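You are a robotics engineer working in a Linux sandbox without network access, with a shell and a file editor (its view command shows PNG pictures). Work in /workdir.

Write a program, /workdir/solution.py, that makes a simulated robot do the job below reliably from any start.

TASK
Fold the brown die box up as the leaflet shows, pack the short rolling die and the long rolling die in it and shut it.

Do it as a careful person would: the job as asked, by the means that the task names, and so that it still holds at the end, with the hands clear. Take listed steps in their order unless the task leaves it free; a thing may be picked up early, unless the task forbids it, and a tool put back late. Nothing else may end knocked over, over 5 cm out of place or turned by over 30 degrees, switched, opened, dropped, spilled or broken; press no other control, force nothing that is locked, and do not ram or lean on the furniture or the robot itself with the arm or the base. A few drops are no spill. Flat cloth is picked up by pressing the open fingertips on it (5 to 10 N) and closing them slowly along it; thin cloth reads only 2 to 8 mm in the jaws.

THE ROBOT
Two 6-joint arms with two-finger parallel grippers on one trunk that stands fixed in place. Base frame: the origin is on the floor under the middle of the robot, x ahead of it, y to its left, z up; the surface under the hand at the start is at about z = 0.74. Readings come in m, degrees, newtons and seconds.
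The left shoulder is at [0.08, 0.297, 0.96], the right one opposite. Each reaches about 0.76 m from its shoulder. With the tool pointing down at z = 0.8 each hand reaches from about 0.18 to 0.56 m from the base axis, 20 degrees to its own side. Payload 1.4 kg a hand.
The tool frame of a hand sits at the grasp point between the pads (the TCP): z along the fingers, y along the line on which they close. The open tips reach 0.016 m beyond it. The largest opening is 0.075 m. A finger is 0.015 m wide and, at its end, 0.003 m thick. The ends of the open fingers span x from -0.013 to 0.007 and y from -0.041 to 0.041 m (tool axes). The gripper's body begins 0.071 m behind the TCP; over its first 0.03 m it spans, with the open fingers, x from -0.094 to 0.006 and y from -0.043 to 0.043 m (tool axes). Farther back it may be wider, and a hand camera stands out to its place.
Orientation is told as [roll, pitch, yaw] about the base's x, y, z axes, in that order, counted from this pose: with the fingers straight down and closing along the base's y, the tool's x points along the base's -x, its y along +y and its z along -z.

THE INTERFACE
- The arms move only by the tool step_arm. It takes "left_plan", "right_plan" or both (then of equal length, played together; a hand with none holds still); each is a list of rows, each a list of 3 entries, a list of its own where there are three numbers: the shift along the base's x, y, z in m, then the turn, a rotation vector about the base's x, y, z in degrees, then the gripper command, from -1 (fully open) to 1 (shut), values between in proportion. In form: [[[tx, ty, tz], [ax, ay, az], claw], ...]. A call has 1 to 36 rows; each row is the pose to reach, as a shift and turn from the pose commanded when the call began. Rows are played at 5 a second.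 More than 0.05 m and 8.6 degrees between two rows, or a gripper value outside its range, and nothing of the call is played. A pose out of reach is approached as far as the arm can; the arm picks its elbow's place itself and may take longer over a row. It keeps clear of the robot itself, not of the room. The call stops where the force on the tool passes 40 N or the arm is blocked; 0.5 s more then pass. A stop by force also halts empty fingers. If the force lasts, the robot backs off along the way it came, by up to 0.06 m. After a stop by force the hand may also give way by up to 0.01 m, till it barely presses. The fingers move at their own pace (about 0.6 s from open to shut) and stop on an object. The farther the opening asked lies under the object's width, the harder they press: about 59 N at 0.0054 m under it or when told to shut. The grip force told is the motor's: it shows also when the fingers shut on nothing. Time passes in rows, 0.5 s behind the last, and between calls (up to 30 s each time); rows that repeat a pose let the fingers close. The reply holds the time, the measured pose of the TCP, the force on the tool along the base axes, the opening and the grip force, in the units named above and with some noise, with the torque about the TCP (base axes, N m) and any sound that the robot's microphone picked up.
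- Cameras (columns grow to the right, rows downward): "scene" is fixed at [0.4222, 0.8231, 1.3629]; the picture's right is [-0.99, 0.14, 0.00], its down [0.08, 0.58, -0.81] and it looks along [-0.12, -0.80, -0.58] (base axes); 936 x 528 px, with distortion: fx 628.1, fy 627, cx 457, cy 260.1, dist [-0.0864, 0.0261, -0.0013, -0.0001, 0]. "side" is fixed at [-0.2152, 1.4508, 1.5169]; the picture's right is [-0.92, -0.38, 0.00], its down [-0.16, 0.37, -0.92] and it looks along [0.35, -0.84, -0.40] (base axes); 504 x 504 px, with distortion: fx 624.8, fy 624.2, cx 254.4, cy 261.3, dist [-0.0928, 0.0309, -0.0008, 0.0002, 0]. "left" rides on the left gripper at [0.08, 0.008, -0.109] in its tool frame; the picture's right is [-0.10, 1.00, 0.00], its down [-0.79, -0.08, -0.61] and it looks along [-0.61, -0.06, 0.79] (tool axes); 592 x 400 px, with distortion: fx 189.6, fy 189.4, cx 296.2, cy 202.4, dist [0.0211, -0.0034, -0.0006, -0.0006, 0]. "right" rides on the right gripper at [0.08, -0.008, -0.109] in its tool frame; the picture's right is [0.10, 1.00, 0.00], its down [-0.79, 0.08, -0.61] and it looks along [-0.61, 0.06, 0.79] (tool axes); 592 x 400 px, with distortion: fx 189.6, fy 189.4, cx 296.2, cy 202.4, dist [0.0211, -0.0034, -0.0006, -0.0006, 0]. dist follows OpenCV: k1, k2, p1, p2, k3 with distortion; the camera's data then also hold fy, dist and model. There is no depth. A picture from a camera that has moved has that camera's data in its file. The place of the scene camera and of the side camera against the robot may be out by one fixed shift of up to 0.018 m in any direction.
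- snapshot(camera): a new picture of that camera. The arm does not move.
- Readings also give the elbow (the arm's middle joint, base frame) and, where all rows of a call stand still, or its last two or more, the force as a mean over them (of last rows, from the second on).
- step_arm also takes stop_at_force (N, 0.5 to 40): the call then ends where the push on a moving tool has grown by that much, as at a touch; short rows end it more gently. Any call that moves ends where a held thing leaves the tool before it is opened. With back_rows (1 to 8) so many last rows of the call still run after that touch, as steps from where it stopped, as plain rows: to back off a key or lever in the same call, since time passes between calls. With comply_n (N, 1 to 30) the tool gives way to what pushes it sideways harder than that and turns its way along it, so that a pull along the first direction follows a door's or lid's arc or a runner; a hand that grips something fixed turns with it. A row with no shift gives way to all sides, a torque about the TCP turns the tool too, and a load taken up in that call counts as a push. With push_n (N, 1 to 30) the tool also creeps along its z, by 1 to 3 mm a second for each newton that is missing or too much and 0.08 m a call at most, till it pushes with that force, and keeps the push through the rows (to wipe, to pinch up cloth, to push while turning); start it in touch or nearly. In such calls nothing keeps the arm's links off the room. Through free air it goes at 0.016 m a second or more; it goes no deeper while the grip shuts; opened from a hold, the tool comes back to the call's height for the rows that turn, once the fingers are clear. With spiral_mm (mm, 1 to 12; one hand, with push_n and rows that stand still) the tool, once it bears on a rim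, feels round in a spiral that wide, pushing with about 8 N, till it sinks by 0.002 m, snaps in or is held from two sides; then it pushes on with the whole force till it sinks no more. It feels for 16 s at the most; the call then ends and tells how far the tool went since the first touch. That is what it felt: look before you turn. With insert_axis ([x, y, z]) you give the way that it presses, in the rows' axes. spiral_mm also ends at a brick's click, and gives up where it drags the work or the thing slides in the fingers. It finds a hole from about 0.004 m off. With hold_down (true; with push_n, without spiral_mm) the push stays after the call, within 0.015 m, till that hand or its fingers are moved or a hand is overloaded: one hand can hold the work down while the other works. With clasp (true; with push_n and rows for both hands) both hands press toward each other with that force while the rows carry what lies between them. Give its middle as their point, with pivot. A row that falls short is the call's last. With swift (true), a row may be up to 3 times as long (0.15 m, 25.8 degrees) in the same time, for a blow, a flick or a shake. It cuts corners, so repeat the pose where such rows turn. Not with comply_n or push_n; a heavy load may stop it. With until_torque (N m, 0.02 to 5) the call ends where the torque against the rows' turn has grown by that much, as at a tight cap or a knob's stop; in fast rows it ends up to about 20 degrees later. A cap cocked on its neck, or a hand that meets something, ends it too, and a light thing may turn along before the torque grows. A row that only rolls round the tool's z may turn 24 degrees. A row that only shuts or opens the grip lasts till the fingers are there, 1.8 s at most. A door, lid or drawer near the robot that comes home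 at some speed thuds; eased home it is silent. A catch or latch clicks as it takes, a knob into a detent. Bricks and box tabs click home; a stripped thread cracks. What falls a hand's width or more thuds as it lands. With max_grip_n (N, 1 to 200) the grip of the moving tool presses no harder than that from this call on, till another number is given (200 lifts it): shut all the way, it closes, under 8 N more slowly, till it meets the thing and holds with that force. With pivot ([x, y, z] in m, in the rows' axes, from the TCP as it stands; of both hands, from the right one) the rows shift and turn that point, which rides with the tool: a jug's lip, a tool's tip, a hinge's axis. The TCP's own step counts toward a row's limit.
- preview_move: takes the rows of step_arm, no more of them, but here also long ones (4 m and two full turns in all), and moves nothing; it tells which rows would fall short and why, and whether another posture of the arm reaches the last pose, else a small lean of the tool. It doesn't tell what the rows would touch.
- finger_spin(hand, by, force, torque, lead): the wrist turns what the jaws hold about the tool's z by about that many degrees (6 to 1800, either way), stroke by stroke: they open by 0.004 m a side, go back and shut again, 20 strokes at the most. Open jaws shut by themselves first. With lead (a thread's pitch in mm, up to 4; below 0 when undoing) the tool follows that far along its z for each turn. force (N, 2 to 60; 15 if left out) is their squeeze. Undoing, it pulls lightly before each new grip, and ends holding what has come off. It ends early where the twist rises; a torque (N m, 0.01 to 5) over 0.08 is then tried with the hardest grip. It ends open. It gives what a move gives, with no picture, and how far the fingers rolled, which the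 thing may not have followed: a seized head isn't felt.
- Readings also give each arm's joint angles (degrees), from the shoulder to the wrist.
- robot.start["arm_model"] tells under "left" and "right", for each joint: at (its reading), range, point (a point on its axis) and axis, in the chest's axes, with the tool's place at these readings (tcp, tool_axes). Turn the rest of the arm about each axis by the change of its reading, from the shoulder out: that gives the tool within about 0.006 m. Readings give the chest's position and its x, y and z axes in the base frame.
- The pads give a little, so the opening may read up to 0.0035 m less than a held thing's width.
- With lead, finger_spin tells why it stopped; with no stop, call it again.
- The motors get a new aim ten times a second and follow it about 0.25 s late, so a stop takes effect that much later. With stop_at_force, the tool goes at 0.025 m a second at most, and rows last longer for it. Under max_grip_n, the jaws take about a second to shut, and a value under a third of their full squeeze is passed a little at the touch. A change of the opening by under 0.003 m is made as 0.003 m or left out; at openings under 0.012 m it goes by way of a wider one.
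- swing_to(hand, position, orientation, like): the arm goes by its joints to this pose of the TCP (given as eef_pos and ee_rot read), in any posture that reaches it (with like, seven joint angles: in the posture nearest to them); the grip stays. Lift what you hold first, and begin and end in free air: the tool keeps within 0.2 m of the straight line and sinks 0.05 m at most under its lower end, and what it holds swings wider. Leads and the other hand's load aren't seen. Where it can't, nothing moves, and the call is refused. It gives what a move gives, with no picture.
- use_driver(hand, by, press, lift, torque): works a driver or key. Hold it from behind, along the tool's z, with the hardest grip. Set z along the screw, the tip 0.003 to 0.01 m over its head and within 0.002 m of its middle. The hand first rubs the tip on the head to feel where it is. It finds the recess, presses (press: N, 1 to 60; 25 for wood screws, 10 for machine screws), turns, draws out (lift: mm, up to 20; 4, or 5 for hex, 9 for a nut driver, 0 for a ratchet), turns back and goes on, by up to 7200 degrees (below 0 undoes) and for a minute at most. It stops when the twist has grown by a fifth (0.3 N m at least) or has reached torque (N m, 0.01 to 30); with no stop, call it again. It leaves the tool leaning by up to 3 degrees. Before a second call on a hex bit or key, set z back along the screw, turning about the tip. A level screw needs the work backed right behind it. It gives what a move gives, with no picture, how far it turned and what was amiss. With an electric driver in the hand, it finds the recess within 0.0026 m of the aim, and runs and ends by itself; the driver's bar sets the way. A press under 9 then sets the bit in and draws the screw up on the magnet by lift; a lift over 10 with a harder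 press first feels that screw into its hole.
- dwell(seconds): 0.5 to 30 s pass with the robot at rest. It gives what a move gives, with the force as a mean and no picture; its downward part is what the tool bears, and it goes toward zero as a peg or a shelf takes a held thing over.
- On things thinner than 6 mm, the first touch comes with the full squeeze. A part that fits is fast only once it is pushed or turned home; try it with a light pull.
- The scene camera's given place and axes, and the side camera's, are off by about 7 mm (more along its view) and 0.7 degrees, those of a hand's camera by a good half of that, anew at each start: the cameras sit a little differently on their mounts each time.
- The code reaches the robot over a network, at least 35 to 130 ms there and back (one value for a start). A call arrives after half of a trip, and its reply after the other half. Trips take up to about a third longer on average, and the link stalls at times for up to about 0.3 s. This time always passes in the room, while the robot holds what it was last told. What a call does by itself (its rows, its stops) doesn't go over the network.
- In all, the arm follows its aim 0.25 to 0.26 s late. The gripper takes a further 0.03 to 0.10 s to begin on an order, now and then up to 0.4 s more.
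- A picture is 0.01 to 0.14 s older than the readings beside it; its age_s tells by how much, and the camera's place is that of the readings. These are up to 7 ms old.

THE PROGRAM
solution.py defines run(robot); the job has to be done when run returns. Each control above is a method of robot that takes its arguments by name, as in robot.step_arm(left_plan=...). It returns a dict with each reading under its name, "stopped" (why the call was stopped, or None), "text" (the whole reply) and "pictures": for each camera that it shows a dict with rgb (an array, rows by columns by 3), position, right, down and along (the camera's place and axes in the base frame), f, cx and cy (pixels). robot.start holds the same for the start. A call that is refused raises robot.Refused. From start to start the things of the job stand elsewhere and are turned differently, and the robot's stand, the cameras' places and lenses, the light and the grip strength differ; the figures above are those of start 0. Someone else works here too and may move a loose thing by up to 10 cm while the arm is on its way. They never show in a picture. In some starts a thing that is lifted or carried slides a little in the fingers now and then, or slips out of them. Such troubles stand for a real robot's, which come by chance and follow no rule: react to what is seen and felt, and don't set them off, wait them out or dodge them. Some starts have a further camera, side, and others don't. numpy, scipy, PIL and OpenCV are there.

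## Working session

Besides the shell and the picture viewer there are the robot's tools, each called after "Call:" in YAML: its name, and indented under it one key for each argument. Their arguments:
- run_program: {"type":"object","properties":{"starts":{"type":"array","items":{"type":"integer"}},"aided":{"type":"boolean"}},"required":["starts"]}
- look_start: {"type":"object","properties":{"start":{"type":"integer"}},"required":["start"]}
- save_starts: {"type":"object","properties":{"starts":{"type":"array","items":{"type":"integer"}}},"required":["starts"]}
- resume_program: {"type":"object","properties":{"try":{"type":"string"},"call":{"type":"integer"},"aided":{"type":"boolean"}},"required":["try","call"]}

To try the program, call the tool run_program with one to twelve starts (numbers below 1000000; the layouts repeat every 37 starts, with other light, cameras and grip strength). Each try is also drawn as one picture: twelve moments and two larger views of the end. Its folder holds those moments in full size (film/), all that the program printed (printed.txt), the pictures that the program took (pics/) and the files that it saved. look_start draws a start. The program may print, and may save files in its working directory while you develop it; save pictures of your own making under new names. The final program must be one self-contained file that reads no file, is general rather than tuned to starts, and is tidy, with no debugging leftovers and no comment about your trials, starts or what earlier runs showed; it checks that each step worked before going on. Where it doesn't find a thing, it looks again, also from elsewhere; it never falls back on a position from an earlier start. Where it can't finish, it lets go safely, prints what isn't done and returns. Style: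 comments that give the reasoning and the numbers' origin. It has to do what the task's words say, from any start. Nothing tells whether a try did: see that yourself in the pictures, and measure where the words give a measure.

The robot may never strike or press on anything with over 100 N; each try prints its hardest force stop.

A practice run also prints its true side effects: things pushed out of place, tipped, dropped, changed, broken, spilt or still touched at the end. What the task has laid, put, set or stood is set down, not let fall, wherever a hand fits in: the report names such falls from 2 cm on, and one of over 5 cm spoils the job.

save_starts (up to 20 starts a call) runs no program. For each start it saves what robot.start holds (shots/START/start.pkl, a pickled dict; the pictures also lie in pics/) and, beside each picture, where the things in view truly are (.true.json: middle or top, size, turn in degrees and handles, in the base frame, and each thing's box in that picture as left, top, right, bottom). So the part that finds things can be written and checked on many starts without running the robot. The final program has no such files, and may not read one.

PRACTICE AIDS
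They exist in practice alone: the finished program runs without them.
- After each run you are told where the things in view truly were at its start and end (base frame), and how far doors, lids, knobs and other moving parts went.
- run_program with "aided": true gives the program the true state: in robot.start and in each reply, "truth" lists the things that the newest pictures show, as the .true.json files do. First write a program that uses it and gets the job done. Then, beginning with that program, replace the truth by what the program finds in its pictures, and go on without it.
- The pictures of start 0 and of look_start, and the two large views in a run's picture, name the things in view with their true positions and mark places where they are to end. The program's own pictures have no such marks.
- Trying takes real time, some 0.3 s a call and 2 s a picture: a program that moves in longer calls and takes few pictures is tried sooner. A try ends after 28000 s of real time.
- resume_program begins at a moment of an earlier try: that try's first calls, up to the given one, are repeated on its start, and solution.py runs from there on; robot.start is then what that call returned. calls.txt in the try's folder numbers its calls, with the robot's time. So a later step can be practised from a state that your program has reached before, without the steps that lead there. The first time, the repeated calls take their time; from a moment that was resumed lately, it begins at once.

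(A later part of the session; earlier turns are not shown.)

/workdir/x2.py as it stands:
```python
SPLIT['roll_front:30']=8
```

```bash
cd /workdir && python3 mk.py last=9 x2.py && timeout 500 python3 dry.py 1003 2>&1 | tail -5
```

```text
1003 T464 2 travel:2 c18 BODY | 2 travel:2 c16 BODY | 2 clamp:3 c15 BODY | 8 prise:24 c12 body/finger@6
```

Call:
run_program:
  starts: [6,174,182,184,145,57,5,60,173,175,176,178]
  aided: true

```text
start 6: the program ran to its end; ended at 538 s after 230 calls; force stops 0; side effects: die box is still touched; picture: runs/069_start6/film.png
truly, at the start (base frame, m): brown die box middle [0.493, 0.129, 0.741], turned -37.0 degrees; short rolling die middle [0.63, 0.411, 0.748], turned 35.0 degrees; brown die box inside top [0.494, 0.13, 0.743], turned -37.0 degrees; long rolling die middle [0.581, -0.168, 0.748], turned 84.0 degrees; brown die box left lid wing middle [0.52, 0.314, 0.741], turned to 0.0 degrees (shut 90.0, open 0.0); brown die box left back ear middle [0.461, 0.257, 0.741], turned to 0.0 degrees (shut 90.0, open 0.0)
truly, at the end (base frame, m): brown die box middle [0.393, -0.004, 0.741], turned 0.0 degrees; short rolling die middle [0.394, 0.432, 0.748], turned 0.0 degrees; brown die box inside top [0.393, -0.002, 0.743], turned 0.0 degrees; long rolling die middle [0.402, -0.421, 0.748], turned 180.0 degrees; brown die box wall top middle [0.393, -0.057, 0.795], turned to 82.1 degrees (shut 90.0, open 0.0); brown die box back wall middle [0.393, 0.079, 0.742], turned to 0.5 degrees (shut 90.0, open 0.0); brown die box inner wall middle [0.393, -0.054, 0.769], turned to 97.0 degrees (shut 90.0, open 0.0); brown die box front wall middle [0.393, -0.061, 0.768], turned to 89.5 degrees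 (shut 90.0, open 0.0); brown die box left front ear middle [0.345, -0.057, 0.769], turned to 89.6 degrees (shut 90.0, open 0.0); brown die box left side middle [0.316, -0.004, 0.768], turned to 88.8 degrees (shut 90.0, open 0.0); brown die box left back ear middle [0.316, 0.079, 0.768], turned to -0.9 degrees (shut 90.0, open 0.0); brown die box right front ear middle [0.441, -0.057, 0.769], turned to 89.6 degrees (shut 90.0, open 0.0); brown die box right side middle [0.47, -0.004, 0.768], turned to 88.8 degrees (shut 90.0, open 0.0); brown die box right back ear middle [0.471, 0.079, 0.768], turned to -1.0 degrees (shut 90.0, open 0.0); brown die box lid middle [0.393, 0.157, 0.742], turned to -0.1 degrees (shut 90.0, open 0.0); brown die box left lid wing middle [0.302, 0.16, 0.742], turned to 0.2 degrees (shut 90.0, open 0.0)
truly, parts that move: brown die box left lid wing turns from 90 (shut) to 0 (open) degrees: 0 at the start, 0 to 0.2 on the way, 0.2 at the end; brown die box left back ear turns from 90 (shut) to 0 (open) degrees: 0 at the start, -10.1 to 0.2 on the way, -0.9 at the end; brown die box left side turns from 90 (shut) to 0 (open) degrees: -0 at the start, -0 to 139.6 on the way, 88.8 at the end; brown die box left front ear turns from 90 (shut) to 0 (open) degrees: -0 at the start, -10.1 to 148.9 on the way, 89.6 at the end; brown die box back wall turns from 90 (shut) to 0 (open) degrees: -0 at the start, -0.5 to 0.6 on the way, 0.5 at the end; brown die box lid turns from 90 (shut) to 0 (open) degrees: -0 at the start, -0.1 to 0.2 on the way, -0.1 at the end; brown die box front wall turns from 90 (shut) to 0 (open) degrees: -0 at the start, -0.1 to 90 on the way, 89.5 at the end; brown die box wall top turns from 90 (shut) to 0 (open) degrees: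 -0 at the start, -0 to 106.1 on the way, 82.1 at the end

start 174: the program ran to its end; ended at 521 s after 224 calls; force stops 0; side effects: die box is still touched; picture: runs/069_start174/film.png
truly, at the start (base frame, m): brown die box middle [0.399, 0.059, 0.741], turned 106.0 degrees; short rolling die middle [0.455, 0.31, 0.748], turned -168.0 degrees; brown die box inside top [0.397, 0.058, 0.743], turned 106.0 degrees; long rolling die middle [0.297, -0.251, 0.748], turned 52.0 degrees; brown die box right side middle [0.371, 0.158, 0.741], turned to -0.0 degrees (shut 90.0, open 0.0); brown die box left back ear middle [0.347, -0.062, 0.741], turned to 0.0 degrees (shut 90.0, open 0.0); brown die box left lid wing middle [0.266, -0.073, 0.741], turned to 0.0 degrees (shut 90.0, open 0.0); brown die box right back ear middle [0.292, 0.136, 0.741], turned to 0.0 degrees (shut 90.0, open 0.0); brown die box right front ear middle [0.451, 0.18, 0.741], turned to -0.0 degrees (shut 90.0, open 0.0); brown die box left side middle [0.427, -0.04, 0.741], turned to -0.0 degrees (shut 90.0, open 0.0); brown die box back wall middle [0.319, 0.037, 0.741], turned to -0.0 degrees (shut 90.0, open 0.0); brown die box front wall middle [0.479, 0.081, 0.741], turned to -0.0 degrees (shut 90.0, open 0.0); brown die box lid middle [0.244, 0.016, 0.741], turned to -0.0 degrees (shut 90.0, open 0.0); brown die box right lid wing middle [0.217, 0.102, 0.741], turned to 0.0 degrees (shut 90.0, open 0.0); brown die box wall top middle [0.508, 0.089, 0.741], turned to -0.0 degrees (shut 90.0, open 0.0); brown die box lid flap middle [0.173, -0.004, 0.741], turned to -0.0 degrees (shut 90.0, open 0.0)
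truly, at the end (base frame, m): brown die box middle [0.393, -0.006, 0.741], turned -1.0 degrees; short rolling die middle [0.344, 0.432, 0.748], turned 180.0 degrees; brown die box inside top [0.393, -0.004, 0.743], turned -1.0 degrees; long rolling die middle [0.339, -0.417, 0.748], turned 0.0 degrees; brown die box wall top middle [0.392, -0.059, 0.795], turned to 84.9 degrees (shut 90.0, open 0.0); brown die box back wall middle [0.395, 0.077, 0.742], turned to 0.3 degrees (shut 90.0, open 0.0); brown die box inner wall middle [0.392, -0.055, 0.769], turned to 94.3 degrees (shut 90.0, open 0.0); brown die box front wall middle [0.392, -0.063, 0.768], turned to 89.5 degrees (shut 90.0, open 0.0); brown die box left front ear middle [0.345, -0.058, 0.769], turned to 89.6 degrees (shut 90.0, open 0.0); brown die box left back ear middle [0.318, 0.078, 0.768], turned to -1.0 degrees (shut 90.0, open 0.0); brown die box left side middle [0.316, -0.004, 0.768], turned to 88.9 degrees (shut 90.0, open 0.0); brown die box right front ear middle [0.44, -0.06, 0.769], turned to 89.6 degrees (shut 90.0, open 0.0); brown die box right side middle [0.47, -0.007, 0.768], turned to 88.9 degrees (shut 90.0, open 0.0); brown die box right back ear middle [0.473, 0.075, 0.768], turned to -0.9 degrees (shut 90.0, open 0.0); brown die box lid middle [0.397, 0.155, 0.742], turned to -0.2 degrees (shut 90.0, open 0.0); brown die box left lid wing middle [0.306, 0.16, 0.742], turned to 0.1 degrees (shut 90.0, open 0.0)
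truly, parts that move: brown die box right side turns from 90 (shut) to 0 (open) degrees: -0 at the start, -0 to 139 on the way, 88.9 at the end; brown die box left back ear turns from 90 (shut) to 0 (open) degrees: 0 at the start, -9.6 to 0.2 on the way, -1 at the end; brown die box left lid wing turns from 90 (shut) to 0 (open) degrees: 0 at the start, 0 to 0.2 on the way, 0.1 at the end; brown die box right back ear turns from 90 (shut) to 0 (open) degrees: 0 at the start, -9 to 0.1 on the way, -0.9 at the end; brown die box right front ear turns from 90 (shut) to 0 (open) degrees: -0 at the start, -9 to 154.1 on the way, 89.6 at the end; brown die box left side turns from 90 (shut) to 0 (open) degrees: -0 at the start, -0 to 139.3 on the way, 88.9 at the end; brown die box back wall turns from 90 (shut) to 0 (open) degrees: -0 at the start, -0.6 to 0.4 on the way, 0.3 at the end; brown die box front wall turns from 90 (shut) to 0 (open) degrees: -0 at the start, -0 to 91.4 on the way, 89.5 at the end

start 182: the program ran to its end; ended at 523 s after 222 calls; force stops 0; side effects: die box is still touched; picture: runs/069_start182/film.png
truly, at the start (base frame, m): brown die box middle [0.447, 0.03, 0.741], turned -69.0 degrees; short rolling die middle [0.465, 0.269, 0.748], turned -84.0 degrees; brown die box inside top [0.449, 0.03, 0.743], turned -69.0 degrees; long rolling die middle [0.49, -0.237, 0.748], turned 39.0 degrees; brown die box left side middle [0.41, 0.126, 0.741], turned to -0.0 degrees (shut 90.0, open 0.0); brown die box left front ear middle [0.333, 0.096, 0.741], turned to -0.0 degrees (shut 90.0, open 0.0)
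truly, at the end (base frame, m): brown die box middle [0.384, -0.013, 0.741], turned 0.0 degrees; short rolling die middle [0.337, 0.437, 0.748], turned -1.0 degrees; brown die box inside top [0.384, -0.012, 0.743], turned 0.0 degrees; long rolling die middle [0.334, -0.408, 0.748], turned 0.0 degrees; brown die box wall top middle [0.384, -0.067, 0.795], turned to 84.3 degrees (shut 90.0, open 0.0); brown die box back wall middle [0.384, 0.07, 0.741], turned to 0.3 degrees (shut 90.0, open 0.0); brown die box inner wall middle [0.384, -0.063, 0.769], turned to 94.9 degrees (shut 90.0, open 0.0); brown die box front wall middle [0.384, -0.07, 0.768], turned to 89.5 degrees (shut 90.0, open 0.0); brown die box left front ear middle [0.336, -0.067, 0.769], turned to 89.6 degrees (shut 90.0, open 0.0); brown die box left back ear middle [0.306, 0.069, 0.768], turned to -0.8 degrees (shut 90.0, open 0.0); brown die box left side middle [0.307, -0.013, 0.768], turned to 88.9 degrees (shut 90.0, open 0.0); brown die box right front ear middle [0.431, -0.067, 0.769], turned to 89.6 degrees (shut 90.0, open 0.0); brown die box right back ear middle [0.461, 0.069, 0.768], turned to -1.0 degrees (shut 90.0, open 0.0); brown die box right side middle [0.461, -0.013, 0.768], turned to 88.9 degrees (shut 90.0, open 0.0); brown die box lid middle [0.384, 0.148, 0.742], turned to -0.2 degrees (shut 90.0, open 0.0); brown die box left lid wing middle [0.293, 0.151, 0.742], turned to 0.1 degrees (shut 90.0, open 0.0)
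truly, parts that move: brown die box left side turns from 90 (shut) to 0 (open) degrees: -0 at the start, -0 to 139.1 on the way, 88.9 at the end; brown die box left front ear turns from 90 (shut) to 0 (open) degrees: -0 at the start, -9.2 to 151.7 on the way, 89.6 at the end; brown die box left back ear turns from 90 (shut) to 0 (open) degrees: 0 at the start, -9.2 to 0.1 on the way, -0.8 at the end; brown die box right front ear turns from 90 (shut) to 0 (open) degrees: -0 at the start, -9.2 to 150.8 on the way, 89.6 at the end; brown die box left lid wing turns from 90 (shut) to 0 (open) degrees: 0 at the start, 0 to 0.2 on the way, 0.1 at the end; brown die box inner wall turns from 90 (shut) to 0 (open) degrees: -0 at the start, -4.1 to 111.3 on the way, 94.9 at the end; brown die box wall top turns from 90 (shut) to 0 (open) degrees: -0 at the start, -0 to 101.9 on the way, 84.3 at the end; brown die box right side turns from 90 (shut) to 0 (open) degrees: -0 at the start, -0 to 139.1 on the way, 88.9 at the end

start 184: the program ran to its end; ended at 511 s after 220 calls; force stops 0; side effects: die box is still touched; picture: runs/069_start184/film.png
truly, at the start (base frame, m): brown die box middle [0.436, 0.047, 0.741], turned -80.0 degrees; short rolling die middle [0.457, 0.256, 0.748], turned 60.0 degrees; brown die box inside top [0.437, 0.047, 0.743], turned -80.0 degrees; long rolling die middle [0.464, -0.294, 0.748], turned -10.0 degrees; brown die box left side middle [0.417, 0.148, 0.741], turned to -0.0 degrees (shut 90.0, open 0.0); brown die box left front ear middle [0.336, 0.133, 0.741], turned to -0.0 degrees (shut 90.0, open 0.0)
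truly, at the end (base frame, m): brown die box middle [0.391, -0.006, 0.741], turned 0.0 degrees; short rolling die middle [0.34, 0.433, 0.748], turned 0.0 degrees; brown die box inside top [0.391, -0.005, 0.743], turned 0.0 degrees; long rolling die middle [0.341, -0.416, 0.748], turned 0.0 degrees; brown die box wall top middle [0.391, -0.06, 0.795], turned to 80.9 degrees (shut 90.0, open 0.0); brown die box back wall middle [0.39, 0.077, 0.741], turned to 0.3 degrees (shut 90.0, open 0.0); brown die box inner wall middle [0.391, -0.056, 0.769], turned to 98.3 degrees (shut 90.0, open 0.0); brown die box front wall middle [0.391, -0.063, 0.768], turned to 89.5 degrees (shut 90.0, open 0.0); brown die box left back ear middle [0.313, 0.076, 0.768], turned to -0.9 degrees (shut 90.0, open 0.0); brown die box left front ear middle [0.343, -0.06, 0.769], turned to 89.6 degrees (shut 90.0, open 0.0); brown die box left side middle [0.314, -0.006, 0.768], turned to 88.8 degrees (shut 90.0, open 0.0); brown die box right front ear middle [0.438, -0.06, 0.769], turned to 89.6 degrees (shut 90.0, open 0.0); brown die box right back ear middle [0.468, 0.076, 0.768], turned to -1.0 degrees (shut 90.0, open 0.0); brown die box right side middle [0.468, -0.006, 0.768], turned to 88.8 degrees (shut 90.0, open 0.0); brown die box lid middle [0.39, 0.155, 0.742], turned to -0.2 degrees (shut 90.0, open 0.0); brown die box left lid wing middle [0.299, 0.157, 0.742], turned to 0.2 degrees (shut 90.0, open 0.0)
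truly, parts that move: brown die box left side turns from 90 (shut) to 0 (open) degrees: -0 at the start, -0 to 137.7 on the way, 88.8 at the end; brown die box left front ear turns from 90 (shut) to 0 (open) degrees: -0 at the start, -6.3 to 156.7 on the way, 89.6 at the end; brown die box left back ear turns from 90 (shut) to 0 (open) degrees: 0 at the start, -6.3 to 0.2 on the way, -0.9 at the end; brown die box right front ear turns from 90 (shut) to 0 (open) degrees: -0 at the start, -11 to 157.5 on the way, 89.6 at the end; brown die box front wall turns from 90 (shut) to 0 (open) degrees: -0 at the start, -0.1 to 91.3 on the way, 89.5 at the end; brown die box wall top turns from 90 (shut) to 0 (open) degrees: -0 at the start, -0 to 104.7 on the way, 80.9 at the end; brown die box inner wall turns from 90 (shut) to 0 (open) degrees: -0 at the start, -5.4 to 109.6 on the way, 98.3 at the end; brown die box right side turns from 90 (shut) to 0 (open) degrees: -0 at the start, -0 to 140 on the way, 88.8 at the end

start 145: the program ran to its end; ended at 514 s after 219 calls; force stops 0; side effects: die box is still touched; picture: runs/069_start145/film.png
truly, at the start (base frame, m): brown die box middle [0.447, 0.03, 0.741], turned -69.0 degrees; short rolling die middle [0.465, 0.269, 0.748], turned -84.0 degrees; brown die box inside top [0.449, 0.03, 0.743], turned -69.0 degrees; long rolling die middle [0.49, -0.237, 0.748], turned 39.0 degrees; brown die box inner wall middle [0.314, -0.022, 0.741], turned to -0.0 degrees (shut 90.0, open 0.0); brown die box wall top middle [0.342, -0.011, 0.741], turned to -0.0 degrees (shut 90.0, open 0.0); brown die box left side middle [0.41, 0.126, 0.741], turned to -0.0 degrees (shut 90.0, open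 0.0); brown die box left front ear middle [0.333, 0.096, 0.741], turned to -0.0 degrees (shut 90.0, open 0.0); brown die box front wall middle [0.37, 0.0, 0.741], turned to -0.0 degrees (shut 90.0, open 0.0); brown die box right front ear middle [0.408, -0.096, 0.741], turned to -0.0 degrees (shut 90.0, open 0.0); brown die box left back ear middle [0.487, 0.156, 0.741], turned to 0.0 degrees (shut 90.0, open 0.0); brown die box right side middle [0.485, -0.066, 0.741], turned to -0.0 degrees (shut 90.0, open 0.0); brown die box back wall middle [0.525, 0.06, 0.741], turned to -0.0 degrees (shut 90.0, open 0.0); brown die box left lid wing middle [0.568, 0.174, 0.741], turned to 0.0 degrees (shut 90.0, open 0.0); brown die box right back ear middle [0.561, -0.037, 0.741], turned to 0.0 degrees (shut 90.0, open 0.0); brown die box lid middle [0.598, 0.088, 0.741], turned to -0.0 degrees (shut 90.0, open 0.0)
truly, at the end (base frame, m): brown die box middle [0.383, -0.009, 0.741], turned 0.0 degrees; short rolling die middle [0.338, 0.436, 0.748], turned 0.0 degrees; brown die box inside top [0.383, -0.007, 0.743], turned 0.0 degrees; long rolling die middle [0.333, -0.412, 0.748], turned 1.0 degrees; brown die box wall top middle [0.383, -0.062, 0.795], turned to 87.6 degrees (shut 90.0, open 0.0); brown die box back wall middle [0.384, 0.074, 0.741], turned to 0.2 degrees (shut 90.0, open 0.0); brown die box inner wall middle [0.383, -0.059, 0.769], turned to 91.7 degrees (shut 90.0, open 0.0); brown die box front wall middle [0.383, -0.066, 0.768], turned to 89.5 degrees (shut 90.0, open 0.0); brown die box left back ear middle [0.306, 0.074, 0.768], turned to -0.9 degrees (shut 90.0, open 0.0); brown die box left side middle [0.306, -0.009, 0.768], turned to 89.1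 degrees (shut 90.0, open 0.0); brown die box left front ear middle [0.336, -0.062, 0.768], turned to 89.6 degrees (shut 90.0, open 0.0); brown die box right front ear middle [0.431, -0.062, 0.768], turned to 89.6 degrees (shut 90.0, open 0.0); brown die box right back ear middle [0.461, 0.073, 0.768], turned to -0.9 degrees (shut 90.0, open 0.0); brown die box right side middle [0.46, -0.009, 0.768], turned to 89.1 degrees (shut 90.0, open 0.0); brown die box lid middle [0.384, 0.152, 0.742], turned to -0.2 degrees (shut 90.0, open 0.0); brown die box left lid wing middle [0.293, 0.156, 0.742], turned to 0.0 degrees (shut 90.0, open 0.0)
truly, parts that move: brown die box inner wall turns from 90 (shut) to 0 (open) degrees: -0 at the start, -4.3 to 110.6 on the way, 91.7 at the end; brown die box wall top turns from 90 (shut) to 0 (open) degrees: -0 at the start, -0 to 110.5 on the way, 87.6 at the end; brown die box left side turns from 90 (shut) to 0 (open) degrees: -0 at the start, -0 to 139.1 on the way, 89.1 at the end; brown die box left front ear turns from 90 (shut) to 0 (open) degrees: -0 at the start, -9.1 to 152.3 on the way, 89.6 at the end; brown die box front wall turns from 90 (shut) to 0 (open) degrees: -0 at the start, -0.1 to 91.6 on the way, 89.5 at the end; brown die box right front ear turns from 90 (shut) to 0 (open) degrees: -0 at the start, -10.7 to 153.5 on the way, 89.6 at the end; brown die box left back ear turns from 90 (shut) to 0 (open) degrees: 0 at the start, -9.1 to 0.2 on the way, -0.9 at the end; brown die box right side turns from 90 (shut) to 0 (open) degrees: -0 at the start, -0 to 139.8 on the way, 89.1 at the end

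start 57: the program ran to its end; ended at 515 s after 229 calls; force stops 0; side effects: none; picture: runs/069_start57/film.png
truly, at the start (base frame, m): brown die box middle [0.469, -0.079, 0.741], turned -109.0 degrees; short rolling die middle [0.556, 0.139, 0.748], turned 37.0 degrees; brown die box inside top [0.47, -0.08, 0.743], turned -109.0 degrees; long rolling die middle [0.566, -0.327, 0.748], turned -11.0 degrees
truly, at the end (base frame, m): brown die box middle [0.392, -0.006, 0.741], turned 0.0 degrees; short rolling die middle [0.342, 0.437, 0.748], turned 0.0 degrees; brown die box inside top [0.392, -0.005, 0.743], turned 0.0 degrees; long rolling die middle [0.566, -0.327, 0.748], turned -11.0 degrees; brown die box lid flap middle [0.391, 0.228, 0.742], turned to -0.0 degrees (shut 90.0, open 0.0); brown die box left lid wing middle [0.301, 0.157, 0.742], turned to 0.1 degrees (shut 90.0, open 0.0); brown die box lid middle [0.391, 0.155, 0.742], turned to -0.1 degrees (shut 90.0, open 0.0); brown die box left back ear middle [0.314, 0.076, 0.768], turned to -1.0 degrees (shut 90.0, open 0.0); brown die box right lid wing middle [0.482, 0.158, 0.742], turned to 0.2 degrees (shut 90.0, open 0.0); brown die box wall top middle [0.392, -0.06, 0.795], turned to 80.4 degrees (shut 90.0, open 0.0); brown die box left front ear middle [0.344, -0.06, 0.769], turned to 89.6 degrees (shut 90.0, open 0.0); brown die box front wall middle [0.392, -0.063, 0.768], turned to 89.5 degrees (shut 90.0, open 0.0); brown die box back wall middle [0.392, 0.077, 0.742], turned to 0.1 degrees (shut 90.0, open 0.0); brown die box inner wall middle [0.392, -0.056, 0.769], turned to 98.7 degrees (shut 90.0, open 0.0); brown die box right back ear middle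 [0.469, 0.076, 0.768], turned to -0.8 degrees (shut 90.0, open 0.0); brown die box right front ear middle [0.44, -0.06, 0.769], turned to 89.6 degrees (shut 90.0, open 0.0)
truly, parts that move: brown die box right front ear turns from 90 (shut) to 0 (open) degrees: -0 at the start, -10.9 to 154.7 on the way, 89.6 at the end; brown die box right side turns from 90 (shut) to 0 (open) degrees: -0 at the start, -0 to 139.9 on the way, 88.8 at the end; brown die box right back ear turns from 90 (shut) to 0 (open) degrees: 0 at the start, -10.9 to 0.2 on the way, -0.8 at the end; brown die box front wall turns from 90 (shut) to 0 (open) degrees: -0 at the start, -0.1 to 91.2 on the way, 89.5 at the end; brown die box wall top turns from 90 (shut) to 0 (open) degrees: -0 at the start, -0 to 100 on the way, 80.4 at the end; brown die box inner wall turns from 90 (shut) to 0 (open) degrees: -0 at the start, -7.2 to 111.1 on the way, 98.7 at the end; brown die box right lid wing turns from 90 (shut) to 0 (open) degrees: 0 at the start, 0 to 0.2 on the way, 0.2 at the end; brown die box left front ear turns from 90 (shut) to 0 (open) degrees: -0 at the start, -10.3 to 150.4 on the way, 89.6 at the end

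start 5: the program ran to its end; ended at 519 s after 228 calls; force stops 0; side effects: none; picture: runs/069_start5/film.png
truly, at the start (base frame, m): brown die box middle [0.402, -0.012, 0.741], turned 156.0 degrees; short rolling die middle [0.33, 0.218, 0.748], turned -132.0 degrees; brown die box inside top [0.401, -0.013, 0.743], turned 156.0 degrees; long rolling die middle [0.344, -0.31, 0.748], turned 36.0 degrees; brown die box right front ear middle [0.341, 0.106, 0.741], turned to -0.0 degrees (shut 90.0, open 0.0); brown die box right side middle [0.308, 0.03, 0.741], turned to -0.0 degrees (shut 90.0, open 0.0); brown die box front wall middle [0.436, 0.064, 0.741], turned to -0.0 degrees (shut 90.0, open 0.0); brown die box wall top middle [0.448, 0.092, 0.741], turned to -0.0 degrees (shut 90.0, open 0.0); brown die box inner wall middle [0.46, 0.119, 0.741], turned to -0.0 degrees (shut 90.0, open 0.0); brown die box right back ear middle [0.274, -0.045, 0.741], turned to 0.0 degrees (shut 90.0, open 0.0); brown die box back wall middle [0.368, -0.088, 0.741], turned to -0.0 degrees (shut 90.0, open 0.0); brown die box right lid wing middle [0.252, -0.124, 0.741], turned to 0.0 degrees (shut 90.0, open 0.0); brown die box left front ear middle [0.53, 0.022, 0.741], turned to -0.0 degrees (shut 90.0, open 0.0); brown die box lid middle [0.336, -0.159, 0.741], turned to -0.0 degrees (shut 90.0, open 0.0); brown die box left side middle [0.496, -0.054, 0.741], turned to -0.0 degrees (shut 90.0, open 0.0); brown die box lid flap middle [0.306, -0.226, 0.741], turned to -0.0 degrees (shut 90.0, open 0.0)
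truly, at the end (base frame, m): brown die box middle [0.392, 0.001, 0.741], turned -1.0 degrees; short rolling die middle [0.344, 0.435, 0.748], turned -180.0 degrees; brown die box inside top [0.392, 0.003, 0.743], turned -1.0 degrees; long rolling die middle [0.342, -0.412, 0.748], turned 0.0 degrees; brown die box lid flap middle [0.394, 0.236, 0.742], turned to -0.0 degrees (shut 90.0, open 0.0); brown die box left lid wing middle [0.303, 0.166, 0.742], turned to 0.1 degrees (shut 90.0, open 0.0); brown die box lid middle [0.394, 0.163, 0.742], turned to -0.1 degrees (shut 90.0, open 0.0); brown die box left back ear middle [0.315, 0.085, 0.768], turned to -0.9 degrees (shut 90.0, open 0.0); brown die box right lid wing middle [0.484, 0.164, 0.742], turned to 0.1 degrees (shut 90.0, open 0.0); brown die box wall top middle [0.391, -0.052, 0.795], turned to 80.1 degrees (shut 90.0, open 0.0); brown die box left front ear middle [0.343, -0.052, 0.769], turned to 89.6 degrees (shut 90.0, open 0.0); brown die box back wall middle [0.393, 0.085, 0.742], turned to 0.0 degrees (shut 90.0, open 0.0); brown die box front wall middle [0.391, -0.056, 0.768], turned to 89.5 degrees (shut 90.0, open 0.0); brown die box inner wall middle [0.391, -0.048, 0.769], turned to 99.0 degrees (shut 90.0, open 0.0); leaflet middle [0.642, -0.419, 0.873], turned -104.0 degrees; brown die box right back ear middle [0.47, 0.083, 0.768], turned to -1.0 degrees (shut 90.0, open 0.0)
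truly, parts that move: brown die box right front ear turns from 90 (shut) to 0 (open) degrees: -0 at the start, -10 to 154.8 on the way, 89.6 at the end; brown die box right side turns from 90 (shut) to 0 (open) degrees: -0 at the start, -0 to 139.5 on the way, 88.7 at the end; brown die box front wall turns from 90 (shut) to 0 (open) degrees: -0 at the start, -0.1 to 90 on the way, 89.5 at the end; brown die box wall top turns from 90 (shut) to 0 (open) degrees: -0 at the start, -0 to 99.1 on the way, 80.1 at the end; brown die box inner wall turns from 90 (shut) to 0 (open) degrees: -0 at the start, -3.9 to 108.9 on the way, 99 at the end; brown die box right back ear turns from 90 (shut) to 0 (open) degrees: 0 at the start, -10 to 0.1 on the way, -1 at the end; brown die box back wall turns from 90 (shut) to 0 (open) degrees: -0 at the start, -0.2 to 0.3 on the way, 0 at the end; brown die box right lid wing turns from 90 (shut) to 0 (open) degrees: 0 at the start, 0 to 0.2 on the way, 0.1 at the end

start 60: the program ran to its end; ended at 488 s after 211 calls; force stops 0; side effects: die box is still touched; picture: runs/069_start60/film.png
truly, at the start (base frame, m): brown die box middle [0.44, -0.024, 0.741], turned -16.0 degrees; short rolling die middle [0.401, 0.247, 0.748], turned -36.0 degrees; brown die box inside top [0.441, -0.023, 0.743], turned -16.0 degrees; long rolling die middle [0.634, -0.219, 0.748], turned -160.0 degrees; brown die box left lid wing middle [0.399, 0.159, 0.741], turned to 0.0 degrees (shut 90.0, open 0.0); brown die box left back ear middle [0.364, 0.084, 0.741], turned to 0.0 degrees (shut 90.0, open 0.0); brown die box lid middle [0.485, 0.131, 0.741], turned to -0.0 degrees (shut 90.0, open 0.0); brown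 die box back wall middle [0.463, 0.056, 0.741], turned to -0.0 degrees (shut 90.0, open 0.0); brown die box lid flap middle [0.505, 0.201, 0.741], turned to -0.0 degrees (shut 90.0, open 0.0); brown die box left side middle [0.341, 0.005, 0.741], turned to -0.0 degrees (shut 90.0, open 0.0); brown die box right lid wing middle [0.573, 0.108, 0.741], turned to 0.0 degrees (shut 90.0, open 0.0); brown die box left front ear middle [0.318, -0.075, 0.741], turned to -0.0 degrees (shut 90.0, open 0.0); brown die box right back ear middle [0.562, 0.027, 0.741], turned to 0.0 degrees (shut 90.0, open 0.0); brown die box front wall middle [0.417, -0.104, 0.741], turned to -0.0 degrees (shut 90.0, open 0.0); brown die box right side middle [0.539, -0.053, 0.741], turned to -0.0 degrees (shut 90.0, open 0.0); brown die box wall top middle [0.409, -0.133, 0.741], turned to -0.0 degrees (shut 90.0, open 0.0)
truly, at the end (base frame, m): brown die box middle [0.392, -0.006, 0.741], turned 0.0 degrees; short rolling die middle [0.345, 0.432, 0.748], turned 0.0 degrees; brown die box inside top [0.392, -0.004, 0.743], turned 0.0 degrees; long rolling die middle [0.634, -0.219, 0.748], turned -160.0 degrees; brown die box wall top middle [0.392, -0.06, 0.795], turned to 81.2 degrees (shut 90.0, open 0.0); brown die box back wall middle [0.393, 0.077, 0.742], turned to 0.3 degrees (shut 90.0, open 0.0); brown die box inner wall middle [0.392, -0.056, 0.769], turned to 98.0 degrees (shut 90.0, open 0.0); brown die box front wall middle [0.392, -0.063, 0.768], turned to 89.5 degrees (shut 90.0, open 0.0); brown die box left back ear middle [0.315, 0.077, 0.768], turned to -0.7 degrees (shut 90.0, open 0.0); brown die box left front ear middle [0.344, -0.059, 0.769], turned to 89.6 degrees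 (shut 90.0, open 0.0); brown die box left side middle [0.315, -0.005, 0.768], turned to 88.7 degrees (shut 90.0, open 0.0); brown die box right front ear middle [0.44, -0.06, 0.769], turned to 89.6 degrees (shut 90.0, open 0.0); brown die box right back ear middle [0.47, 0.076, 0.768], turned to -0.9 degrees (shut 90.0, open 0.0); brown die box right side middle [0.469, -0.007, 0.768], turned to 88.7 degrees (shut 90.0, open 0.0); brown die box lid middle [0.393, 0.155, 0.742], turned to -0.0 degrees (shut 90.0, open 0.0); brown die box left lid wing middle [0.303, 0.159, 0.742], turned to 0.1 degrees (shut 90.0, open 0.0)
truly, parts that move: brown die box left lid wing turns from 90 (shut) to 0 (open) degrees: 0 at the start, 0 to 0.1 on the way, 0.1 at the end; brown die box left back ear turns from 90 (shut) to 0 (open) degrees: 0 at the start, -9.7 to 0.2 on the way, -0.7 at the end; brown die box lid turns from 90 (shut) to 0 (open) degrees: -0 at the start, -0.1 to 0.2 on the way, -0 at the end; brown die box back wall turns from 90 (shut) to 0 (open) degrees: -0 at the start, -0.6 to 0.3 on the way, 0.3 at the end; brown die box lid flap turns from 90 (shut) to 0 (open) degrees: -0 at the start, -0 to -0 on the way, -0 at the end; brown die box left side turns from 90 (shut) to 0 (open) degrees: -0 at the start, -0 to 139.4 on the way, 88.7 at the end; brown die box right lid wing turns from 90 (shut) to 0 (open) degrees: 0 at the start, 0 to 0.1 on the way, 0 at the end; brown die box left front ear turns from 90 (shut) to 0 (open) degrees: -0 at the start, -9.7 to 149.9 on the way, 89.6 at the end

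start 173: the program ran to its end; ended at 518 s after 229 calls; force stops 0; side effects: none; picture: runs/069_start173/film.png
truly, at the start (base frame, m): brown die box middle [0.41, -0.001, 0.741], turned 115.0 degrees; short rolling die middle [0.496, 0.314, 0.748], turned 88.0 degrees; brown die box inside top [0.409, -0.002, 0.743], turned 115.0 degrees; long rolling die middle [0.352, -0.277, 0.748], turned -167.0 degrees; brown die box lid middle [0.264, -0.07, 0.741], turned to -0.0 degrees (shut 90.0, open 0.0); brown die box lid flap middle [0.198, -0.101, 0.741], turned to -0.0 degrees (shut 90.0, open 0.0); brown die box left lid wing middle [0.3, -0.153, 0.741], turned to 0.0 degrees (shut 90.0, open 0.0); brown die box back wall middle [0.335, -0.037, 0.741], turned to -0.0 degrees (shut 90.0, open 0.0); brown die box right lid wing middle [0.223, 0.011, 0.741], turned to 0.0 degrees (shut 90.0, open 0.0); brown die box left back ear middle [0.379, -0.13, 0.741], turned to 0.0 degrees (shut 90.0, open 0.0); brown die box right back ear middle [0.291, 0.057, 0.741], turned to 0.0 degrees (shut 90.0, open 0.0); brown die box left side middle [0.454, -0.094, 0.741], turned to -0.0 degrees (shut 90.0, open 0.0); brown die box right side middle [0.366, 0.092, 0.741], turned to -0.0 degrees (shut 90.0, open 0.0); brown die box front wall middle [0.485, 0.034, 0.741], turned to -0.0 degrees (shut 90.0, open 0.0); brown die box left front ear middle [0.529, -0.059, 0.741], turned to -0.0 degrees (shut 90.0, open 0.0); brown die box right front ear middle [0.441, 0.127, 0.741], turned to -0.0 degrees (shut 90.0, open 0.0)
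truly, at the end (base frame, m): brown die box middle [0.394, -0.01, 0.741], turned 0.0 degrees; short rolling die middle [0.338, 0.432, 0.748], turned 0.0 degrees; brown die box inside top [0.394, -0.008, 0.743], turned 0.0 degrees; long rolling die middle [0.344, -0.417, 0.748], turned -179.0 degrees; brown die box lid flap middle [0.393, 0.224, 0.742], turned to -0.0 degrees (shut 90.0, open 0.0); brown die box left lid wing middle [0.303, 0.154, 0.742], turned to 0.4 degrees (shut 90.0, open 0.0); brown die box lid middle [0.394, 0.151, 0.742], turned to -0.2 degrees (shut 90.0, open 0.0); brown die box left back ear middle [0.316, 0.072, 0.768], turned to -1.0 degrees (shut 90.0, open 0.0); brown die box wall top middle [0.394, -0.064, 0.795], turned to 82.7 degrees (shut 90.0, open 0.0); brown die box left front ear middle [0.347, -0.064, 0.769], turned to 89.6 degrees (shut 90.0, open 0.0); brown die box right lid wing middle [0.484, 0.154, 0.742], turned to 0.1 degrees (shut 90.0, open 0.0); brown die box front wall middle [0.394, -0.067, 0.768], turned to 89.5 degrees (shut 90.0, open 0.0); brown die box inner wall middle [0.394, -0.06, 0.769], turned to 96.5 degrees (shut 90.0, open 0.0); brown die box back wall middle [0.394, 0.073, 0.742], turned to 0.1 degrees (shut 90.0, open 0.0); brown die box right front ear middle [0.442, -0.063, 0.769], turned to 89.6 degrees (shut 90.0, open 0.0); brown die box right back ear middle [0.471, 0.073, 0.768], turned to -1.0 degrees (shut 90.0, open 0.0)
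truly, parts that move: brown die box lid turns from 90 (shut) to 0 (open) degrees: -0 at the start, -0.2 to 0.1 on the way, -0.2 at the end; brown die box lid flap turns from 90 (shut) to 0 (open) degrees: -0 at the start, -0 to -0 on the way, -0 at the end; brown die box left lid wing turns from 90 (shut) to 0 (open) degrees: 0 at the start, 0 to 0.4 on the way, 0.4 at the end; brown die box back wall turns from 90 (shut) to 0 (open) degrees: -0 at the start, -0.2 to 0.5 on the way, 0.1 at the end; brown die box right lid wing turns from 90 (shut) to 0 (open) degrees: 0 at the start, 0 to 0.1 on the way, 0.1 at the end; brown die box left back ear turns from 90 (shut) to 0 (open) degrees: 0 at the start, -10.5 to 0.2 on the way, -1 at the end; brown die box right back ear turns from 90 (shut) to 0 (open) degrees: 0 at the start, -9.6 to 0.2 on the way, -1 at the end; brown die box left side turns from 90 (shut) to 0 (open) degrees: -0 at the start, -0 to 139.7 on the way, 88.9 at the end

start 175: the program ran to its end; ended at 511 s after 219 calls; force stops 0; side effects: die box is still touched; picture: runs/069_start175/film.png
truly, at the start (base frame, m): brown die box middle [0.461, -0.006, 0.741], turned -84.0 degrees; short rolling die middle [0.633, 0.183, 0.748], turned -173.0 degrees; brown die box inside top [0.462, -0.006, 0.743], turned -84.0 degrees; long rolling die middle [0.457, -0.307, 0.748], turned 155.0 degrees; brown die box right front ear middle [0.389, -0.116, 0.741], turned to -0.0 degrees (shut 90.0, open 0.0); brown die box inner wall middle [0.319, -0.019, 0.741], turned to -0.0 degrees (shut 90.0, open 0.0); brown die box wall top middle [0.348, -0.017, 0.741], turned to -0.0 degrees (shut 90.0, open 0.0); brown die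 box front wall middle [0.378, -0.014, 0.741], turned to -0.0 degrees (shut 90.0, open 0.0); brown die box right side middle [0.471, -0.108, 0.741], turned to -0.0 degrees (shut 90.0, open 0.0); brown die box left front ear middle [0.369, 0.089, 0.741], turned to -0.0 degrees (shut 90.0, open 0.0); brown die box right back ear middle [0.553, -0.1, 0.741], turned to 0.0 degrees (shut 90.0, open 0.0); brown die box left side middle [0.451, 0.097, 0.741], turned to -0.0 degrees (shut 90.0, open 0.0); brown die box back wall middle [0.544, 0.002, 0.741], turned to -0.0 degrees (shut 90.0, open 0.0); brown die box left back ear middle [0.533, 0.105, 0.741], turned to 0.0 degrees (shut 90.0, open 0.0); brown die box right lid wing middle [0.633, -0.08, 0.741], turned to 0.0 degrees (shut 90.0, open 0.0); brown die box lid middle [0.621, 0.01, 0.741], turned to -0.0 degrees (shut 90.0, open 0.0)
truly, at the end (base frame, m): brown die box middle [0.39, -0.004, 0.741], turned -1.0 degrees; short rolling die middle [0.366, 0.437, 0.748], turned -179.0 degrees; brown die box inside top [0.39, -0.002, 0.743], turned -1.0 degrees; long rolling die middle [0.358, -0.415, 0.748], turned -180.0 degrees; brown die box wall top middle [0.39, -0.058, 0.795], turned to 80.4 degrees (shut 90.0, open 0.0); brown die box back wall middle [0.391, 0.079, 0.742], turned to 0.4 degrees (shut 90.0, open 0.0); brown die box inner wall middle [0.39, -0.054, 0.769], turned to 98.7 degrees (shut 90.0, open 0.0); brown die box front wall middle [0.389, -0.061, 0.768], turned to 89.5 degrees (shut 90.0, open 0.0); brown die box left front ear middle [0.342, -0.057, 0.769], turned to 89.6 degrees (shut 90.0, open 0.0); brown die box left back ear middle [0.313, 0.079, 0.768], turned to -0.9 degrees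 (shut 90.0, open 0.0); brown die box left side middle [0.313, -0.003, 0.768], turned to 88.8 degrees (shut 90.0, open 0.0); brown die box right front ear middle [0.437, -0.058, 0.769], turned to 89.6 degrees (shut 90.0, open 0.0); brown die box right back ear middle [0.468, 0.078, 0.768], turned to -0.9 degrees (shut 90.0, open 0.0); brown die box right side middle [0.467, -0.005, 0.768], turned to 88.8 degrees (shut 90.0, open 0.0); brown die box lid middle [0.391, 0.157, 0.742], turned to -0.1 degrees (shut 90.0, open 0.0); brown die box left lid wing middle [0.301, 0.161, 0.742], turned to 0.2 degrees (shut 90.0, open 0.0)
truly, parts that move: brown die box right front ear turns from 90 (shut) to 0 (open) degrees: -0 at the start, -11.6 to 153.6 on the way, 89.6 at the end; brown die box inner wall turns from 90 (shut) to 0 (open) degrees: -0 at the start, -5.2 to 110.8 on the way, 98.7 at the end; brown die box wall top turns from 90 (shut) to 0 (open) degrees: -0 at the start, -0 to 98.7 on the way, 80.4 at the end; brown die box front wall turns from 90 (shut) to 0 (open) degrees: -0 at the start, -0 to 91.2 on the way, 89.5 at the end; brown die box right side turns from 90 (shut) to 0 (open) degrees: -0 at the start, -0 to 140.2 on the way, 88.8 at the end; brown die box left front ear turns from 90 (shut) to 0 (open) degrees: -0 at the start, -8.9 to 154.2 on the way, 89.6 at the end; brown die box right back ear turns from 90 (shut) to 0 (open) degrees: 0 at the start, -11.5 to 0.3 on the way, -0.9 at the end; brown die box left side turns from 90 (shut) to 0 (open) degrees: -0 at the start, -0 to 139 on the way, 88.8 at the end

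start 176: the program ran to its end; ended at 554 s after 231 calls; force stops 0; side effects: die box is still touched; picture: runs/069_start176/film.png
truly, at the start (base frame, m): brown die box middle [0.47, 0.061, 0.741], turned -84.0 degrees; short rolling die middle [0.606, 0.418, 0.748], turned -149.0 degrees; brown die box inside top [0.472, 0.061, 0.743], turned -84.0 degrees; long rolling die middle [0.576, -0.157, 0.748], turned 111.0 degrees; brown die box left front ear middle [0.376, 0.154, 0.741], turned to -0.0 degrees (shut 90.0, open 0.0); brown die box left side middle [0.458, 0.163, 0.741], turned to -0.0 degrees (shut 90.0, open 0.0); brown die box wall top middle [0.358, 0.048, 0.741], turned to -0.0 degrees (shut 90.0, open 0.0); brown die box front wall middle [0.387, 0.051, 0.741], turned to -0.0 degrees (shut 90.0, open 0.0); brown die box inner wall middle [0.328, 0.045, 0.741], turned to -0.0 degrees (shut 90.0, open 0.0); brown die box left back ear middle [0.541, 0.172, 0.741], turned to 0.0 degrees (shut 90.0, open 0.0); brown die box back wall middle [0.553, 0.07, 0.741], turned to -0.0 degrees (shut 90.0, open 0.0); brown die box right front ear middle [0.399, -0.051, 0.741], turned to -0.0 degrees (shut 90.0, open 0.0); brown die box right side middle [0.481, -0.042, 0.741], turned to -0.0 degrees (shut 90.0, open 0.0); brown die box left lid wing middle [0.623, 0.169, 0.741], turned to 0.0 degrees (shut 90.0, open 0.0); brown die box lid middle [0.63, 0.079, 0.741], turned to -0.0 degrees (shut 90.0, open 0.0); brown die box right back ear middle [0.563, -0.032, 0.741], turned to 0.0 degrees (shut 90.0, open 0.0)
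truly, at the end (base frame, m): brown die box middle [0.394, -0.007, 0.741], turned -1.0 degrees; short rolling die middle [0.606, 0.418, 0.748], turned -149.0 degrees; brown die box inside top [0.394, -0.006, 0.743], turned -1.0 degrees; long rolling die middle [0.342, -0.399, 0.748], turned -180.0 degrees; brown die box wall top middle [0.393, -0.061, 0.795], turned to 80.4 degrees (shut 90.0, open 0.0); brown die box back wall middle [0.394, 0.076, 0.742], turned to 0.3 degrees (shut 90.0, open 0.0); brown die box inner wall middle [0.393, -0.057, 0.769], turned to 98.7 degrees (shut 90.0, open 0.0); brown die box front wall middle [0.393, -0.064, 0.768], turned to 89.5 degrees (shut 90.0, open 0.0); brown die box left back ear middle [0.317, 0.076, 0.768], turned to -0.9 degrees (shut 90.0, open 0.0); brown die box left side middle [0.316, -0.007, 0.768], turned to 88.7 degrees (shut 90.0, open 0.0); brown die box left front ear middle [0.345, -0.06, 0.769], turned to 89.6 degrees (shut 90.0, open 0.0); brown die box right front ear middle [0.441, -0.061, 0.769], turned to 89.6 degrees (shut 90.0, open 0.0); brown die box right back ear middle [0.472, 0.074, 0.768], turned to -1.0 degrees (shut 90.0, open 0.0); brown die box right side middle [0.471, -0.008, 0.768], turned to 88.7 degrees (shut 90.0, open 0.0); brown die box lid middle [0.395, 0.154, 0.742], turned to -0.1 degrees (shut 90.0, open 0.0); brown die box left lid wing middle [0.304, 0.157, 0.742], turned to 0.2 degrees (shut 90.0, open 0.0)
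truly, parts that move: brown die box left front ear turns from 90 (shut) to 0 (open) degrees: -0 at the start, -9.2 to 153 on the way, 89.6 at the end; brown die box left side turns from 90 (shut) to 0 (open) degrees: -0 at the start, -0 to 139.1 on the way, 88.7 at the end; brown die box wall top turns from 90 (shut) to 0 (open) degrees: -0 at the start, -0 to 111.1 on the way, 80.4 at the end; brown die box front wall turns from 90 (shut) to 0 (open) degrees: -0 at the start, -0 to 90 on the way, 89.5 at the end; brown die box inner wall turns from 90 (shut) to 0 (open) degrees: -0 at the start, -5.9 to 110.1 on the way, 98.7 at the end; brown die box left back ear turns from 90 (shut) to 0 (open) degrees: 0 at the start, -9.2 to 0.1 on the way, -0.9 at the end; brown die box back wall turns from 90 (shut) to 0 (open) degrees: -0 at the start, -0.3 to 0.3 on the way, 0.3 at the end; brown die box right front ear turns from 90 (shut) to 0 (open) degrees: -0 at the start, -9.3 to 154.9 on the way, 89.6 at the end

start 178: the program ran to its end; ended at 536 s after 232 calls; force stops 0; side effects: die box is still touched; picture: runs/069_start178/film.png
truly, at the start (base frame, m): brown die box middle [0.418, 0.135, 0.741], turned -14.0 degrees; short rolling die middle [0.292, 0.312, 0.748], turned -109.0 degrees; brown die box inside top [0.418, 0.136, 0.743], turned -14.0 degrees; long rolling die middle [0.464, -0.184, 0.748], turned 163.0 degrees; brown die box left back ear middle [0.337, 0.239, 0.741], turned to 0.0 degrees (shut 90.0, open 0.0); brown die box left lid wing middle [0.368, 0.315, 0.741], turned to 0.0 degrees (shut 90.0, open 0.0); brown die box back wall middle [0.438, 0.216, 0.741], turned to -0.0 degrees (shut 90.0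, open 0.0); brown die box lid middle [0.456, 0.291, 0.741], turned to -0.0 degrees (shut 90.0, open 0.0); brown die box left side middle [0.318, 0.159, 0.741], turned to -0.0 degrees (shut 90.0, open 0.0); brown die box lid flap middle [0.473, 0.363, 0.741], turned to -0.0 degrees (shut 90.0, open 0.0); brown die box right lid wing middle [0.545, 0.272, 0.741], turned to 0.0 degrees (shut 90.0, open 0.0); brown die box right back ear middle [0.538, 0.191, 0.741], turned to 0.0 degrees (shut 90.0, open 0.0); brown die box left front ear middle [0.298, 0.079, 0.741], turned to -0.0 degrees (shut 90.0, open 0.0); brown die box front wall middle [0.398, 0.054, 0.741], turned to -0.0 degrees (shut 90.0, open 0.0); brown die box right side middle [0.518, 0.11, 0.741], turned to -0.0 degrees (shut 90.0, open 0.0); brown die box wall top middle [0.391, 0.025, 0.741], turned to -0.0 degrees (shut 90.0, open 0.0)
truly, at the end (base frame, m): brown die box middle [0.393, -0.013, 0.741], turned -1.0 degrees; short rolling die middle [0.343, 0.454, 0.748], turned 180.0 degrees; brown die box inside top [0.393, -0.011, 0.743], turned -1.0 degrees; long rolling die middle [0.342, -0.418, 0.748], turned 180.0 degrees; brown die box wall top middle [0.392, -0.066, 0.795], turned to 81.3 degrees (shut 90.0, open 0.0); brown die box back wall middle [0.394, 0.071, 0.742], turned to 0.3 degrees (shut 90.0, open 0.0); brown die box inner wall middle [0.392, -0.062, 0.769], turned to 97.8 degrees (shut 90.0, open 0.0); brown die box front wall middle [0.392, -0.069, 0.768], turned to 89.5 degrees (shut 90.0, open 0.0); brown die box left back ear middle [0.317, 0.071, 0.768], turned to -0.8 degrees (shut 90.0, open 0.0); brown die box left front ear middle [0.344, -0.065, 0.769], turned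 to 89.6 degrees (shut 90.0, open 0.0); brown die box left side middle [0.316, -0.011, 0.768], turned to 88.8 degrees (shut 90.0, open 0.0); brown die box right front ear middle [0.439, -0.067, 0.769], turned to 89.6 degrees (shut 90.0, open 0.0); brown die box right back ear middle [0.472, 0.068, 0.768], turned to -0.9 degrees (shut 90.0, open 0.0); brown die box right side middle [0.47, -0.014, 0.768], turned to 88.8 degrees (shut 90.0, open 0.0); brown die box lid middle [0.396, 0.149, 0.742], turned to -0.1 degrees (shut 90.0, open 0.0); brown die box left lid wing middle [0.305, 0.153, 0.742], turned to 0.1 degrees (shut 90.0, open 0.0)
truly, parts that move: brown die box left back ear turns from 90 (shut) to 0 (open) degrees: 0 at the start, -11.1 to 0.4 on the way, -0.8 at the end; brown die box left lid wing turns from 90 (shut) to 0 (open) degrees: 0 at the start, 0 to 0.1 on the way, 0.1 at the end; brown die box back wall turns from 90 (shut) to 0 (open) degrees: -0 at the start, -0.5 to 0.3 on the way, 0.3 at the end; brown die box lid turns from 90 (shut) to 0 (open) degrees: -0 at the start, -0.1 to 0.1 on the way, -0.1 at the end; brown die box left side turns from 90 (shut) to 0 (open) degrees: -0 at the start, -0 to 140 on the way, 88.8 at the end; brown die box lid flap turns from 90 (shut) to 0 (open) degrees: -0 at the start, -0 to -0 on the way, 0 at the end; brown die box right lid wing turns from 90 (shut) to 0 (open) degrees: 0 at the start, 0 to 0.1 on the way, 0.1 at the end; brown die box right back ear turns from 90 (shut) to 0 (open) degrees: 0 at the start, -8.9 to 0.1 on the way, -0.9 at the end
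```

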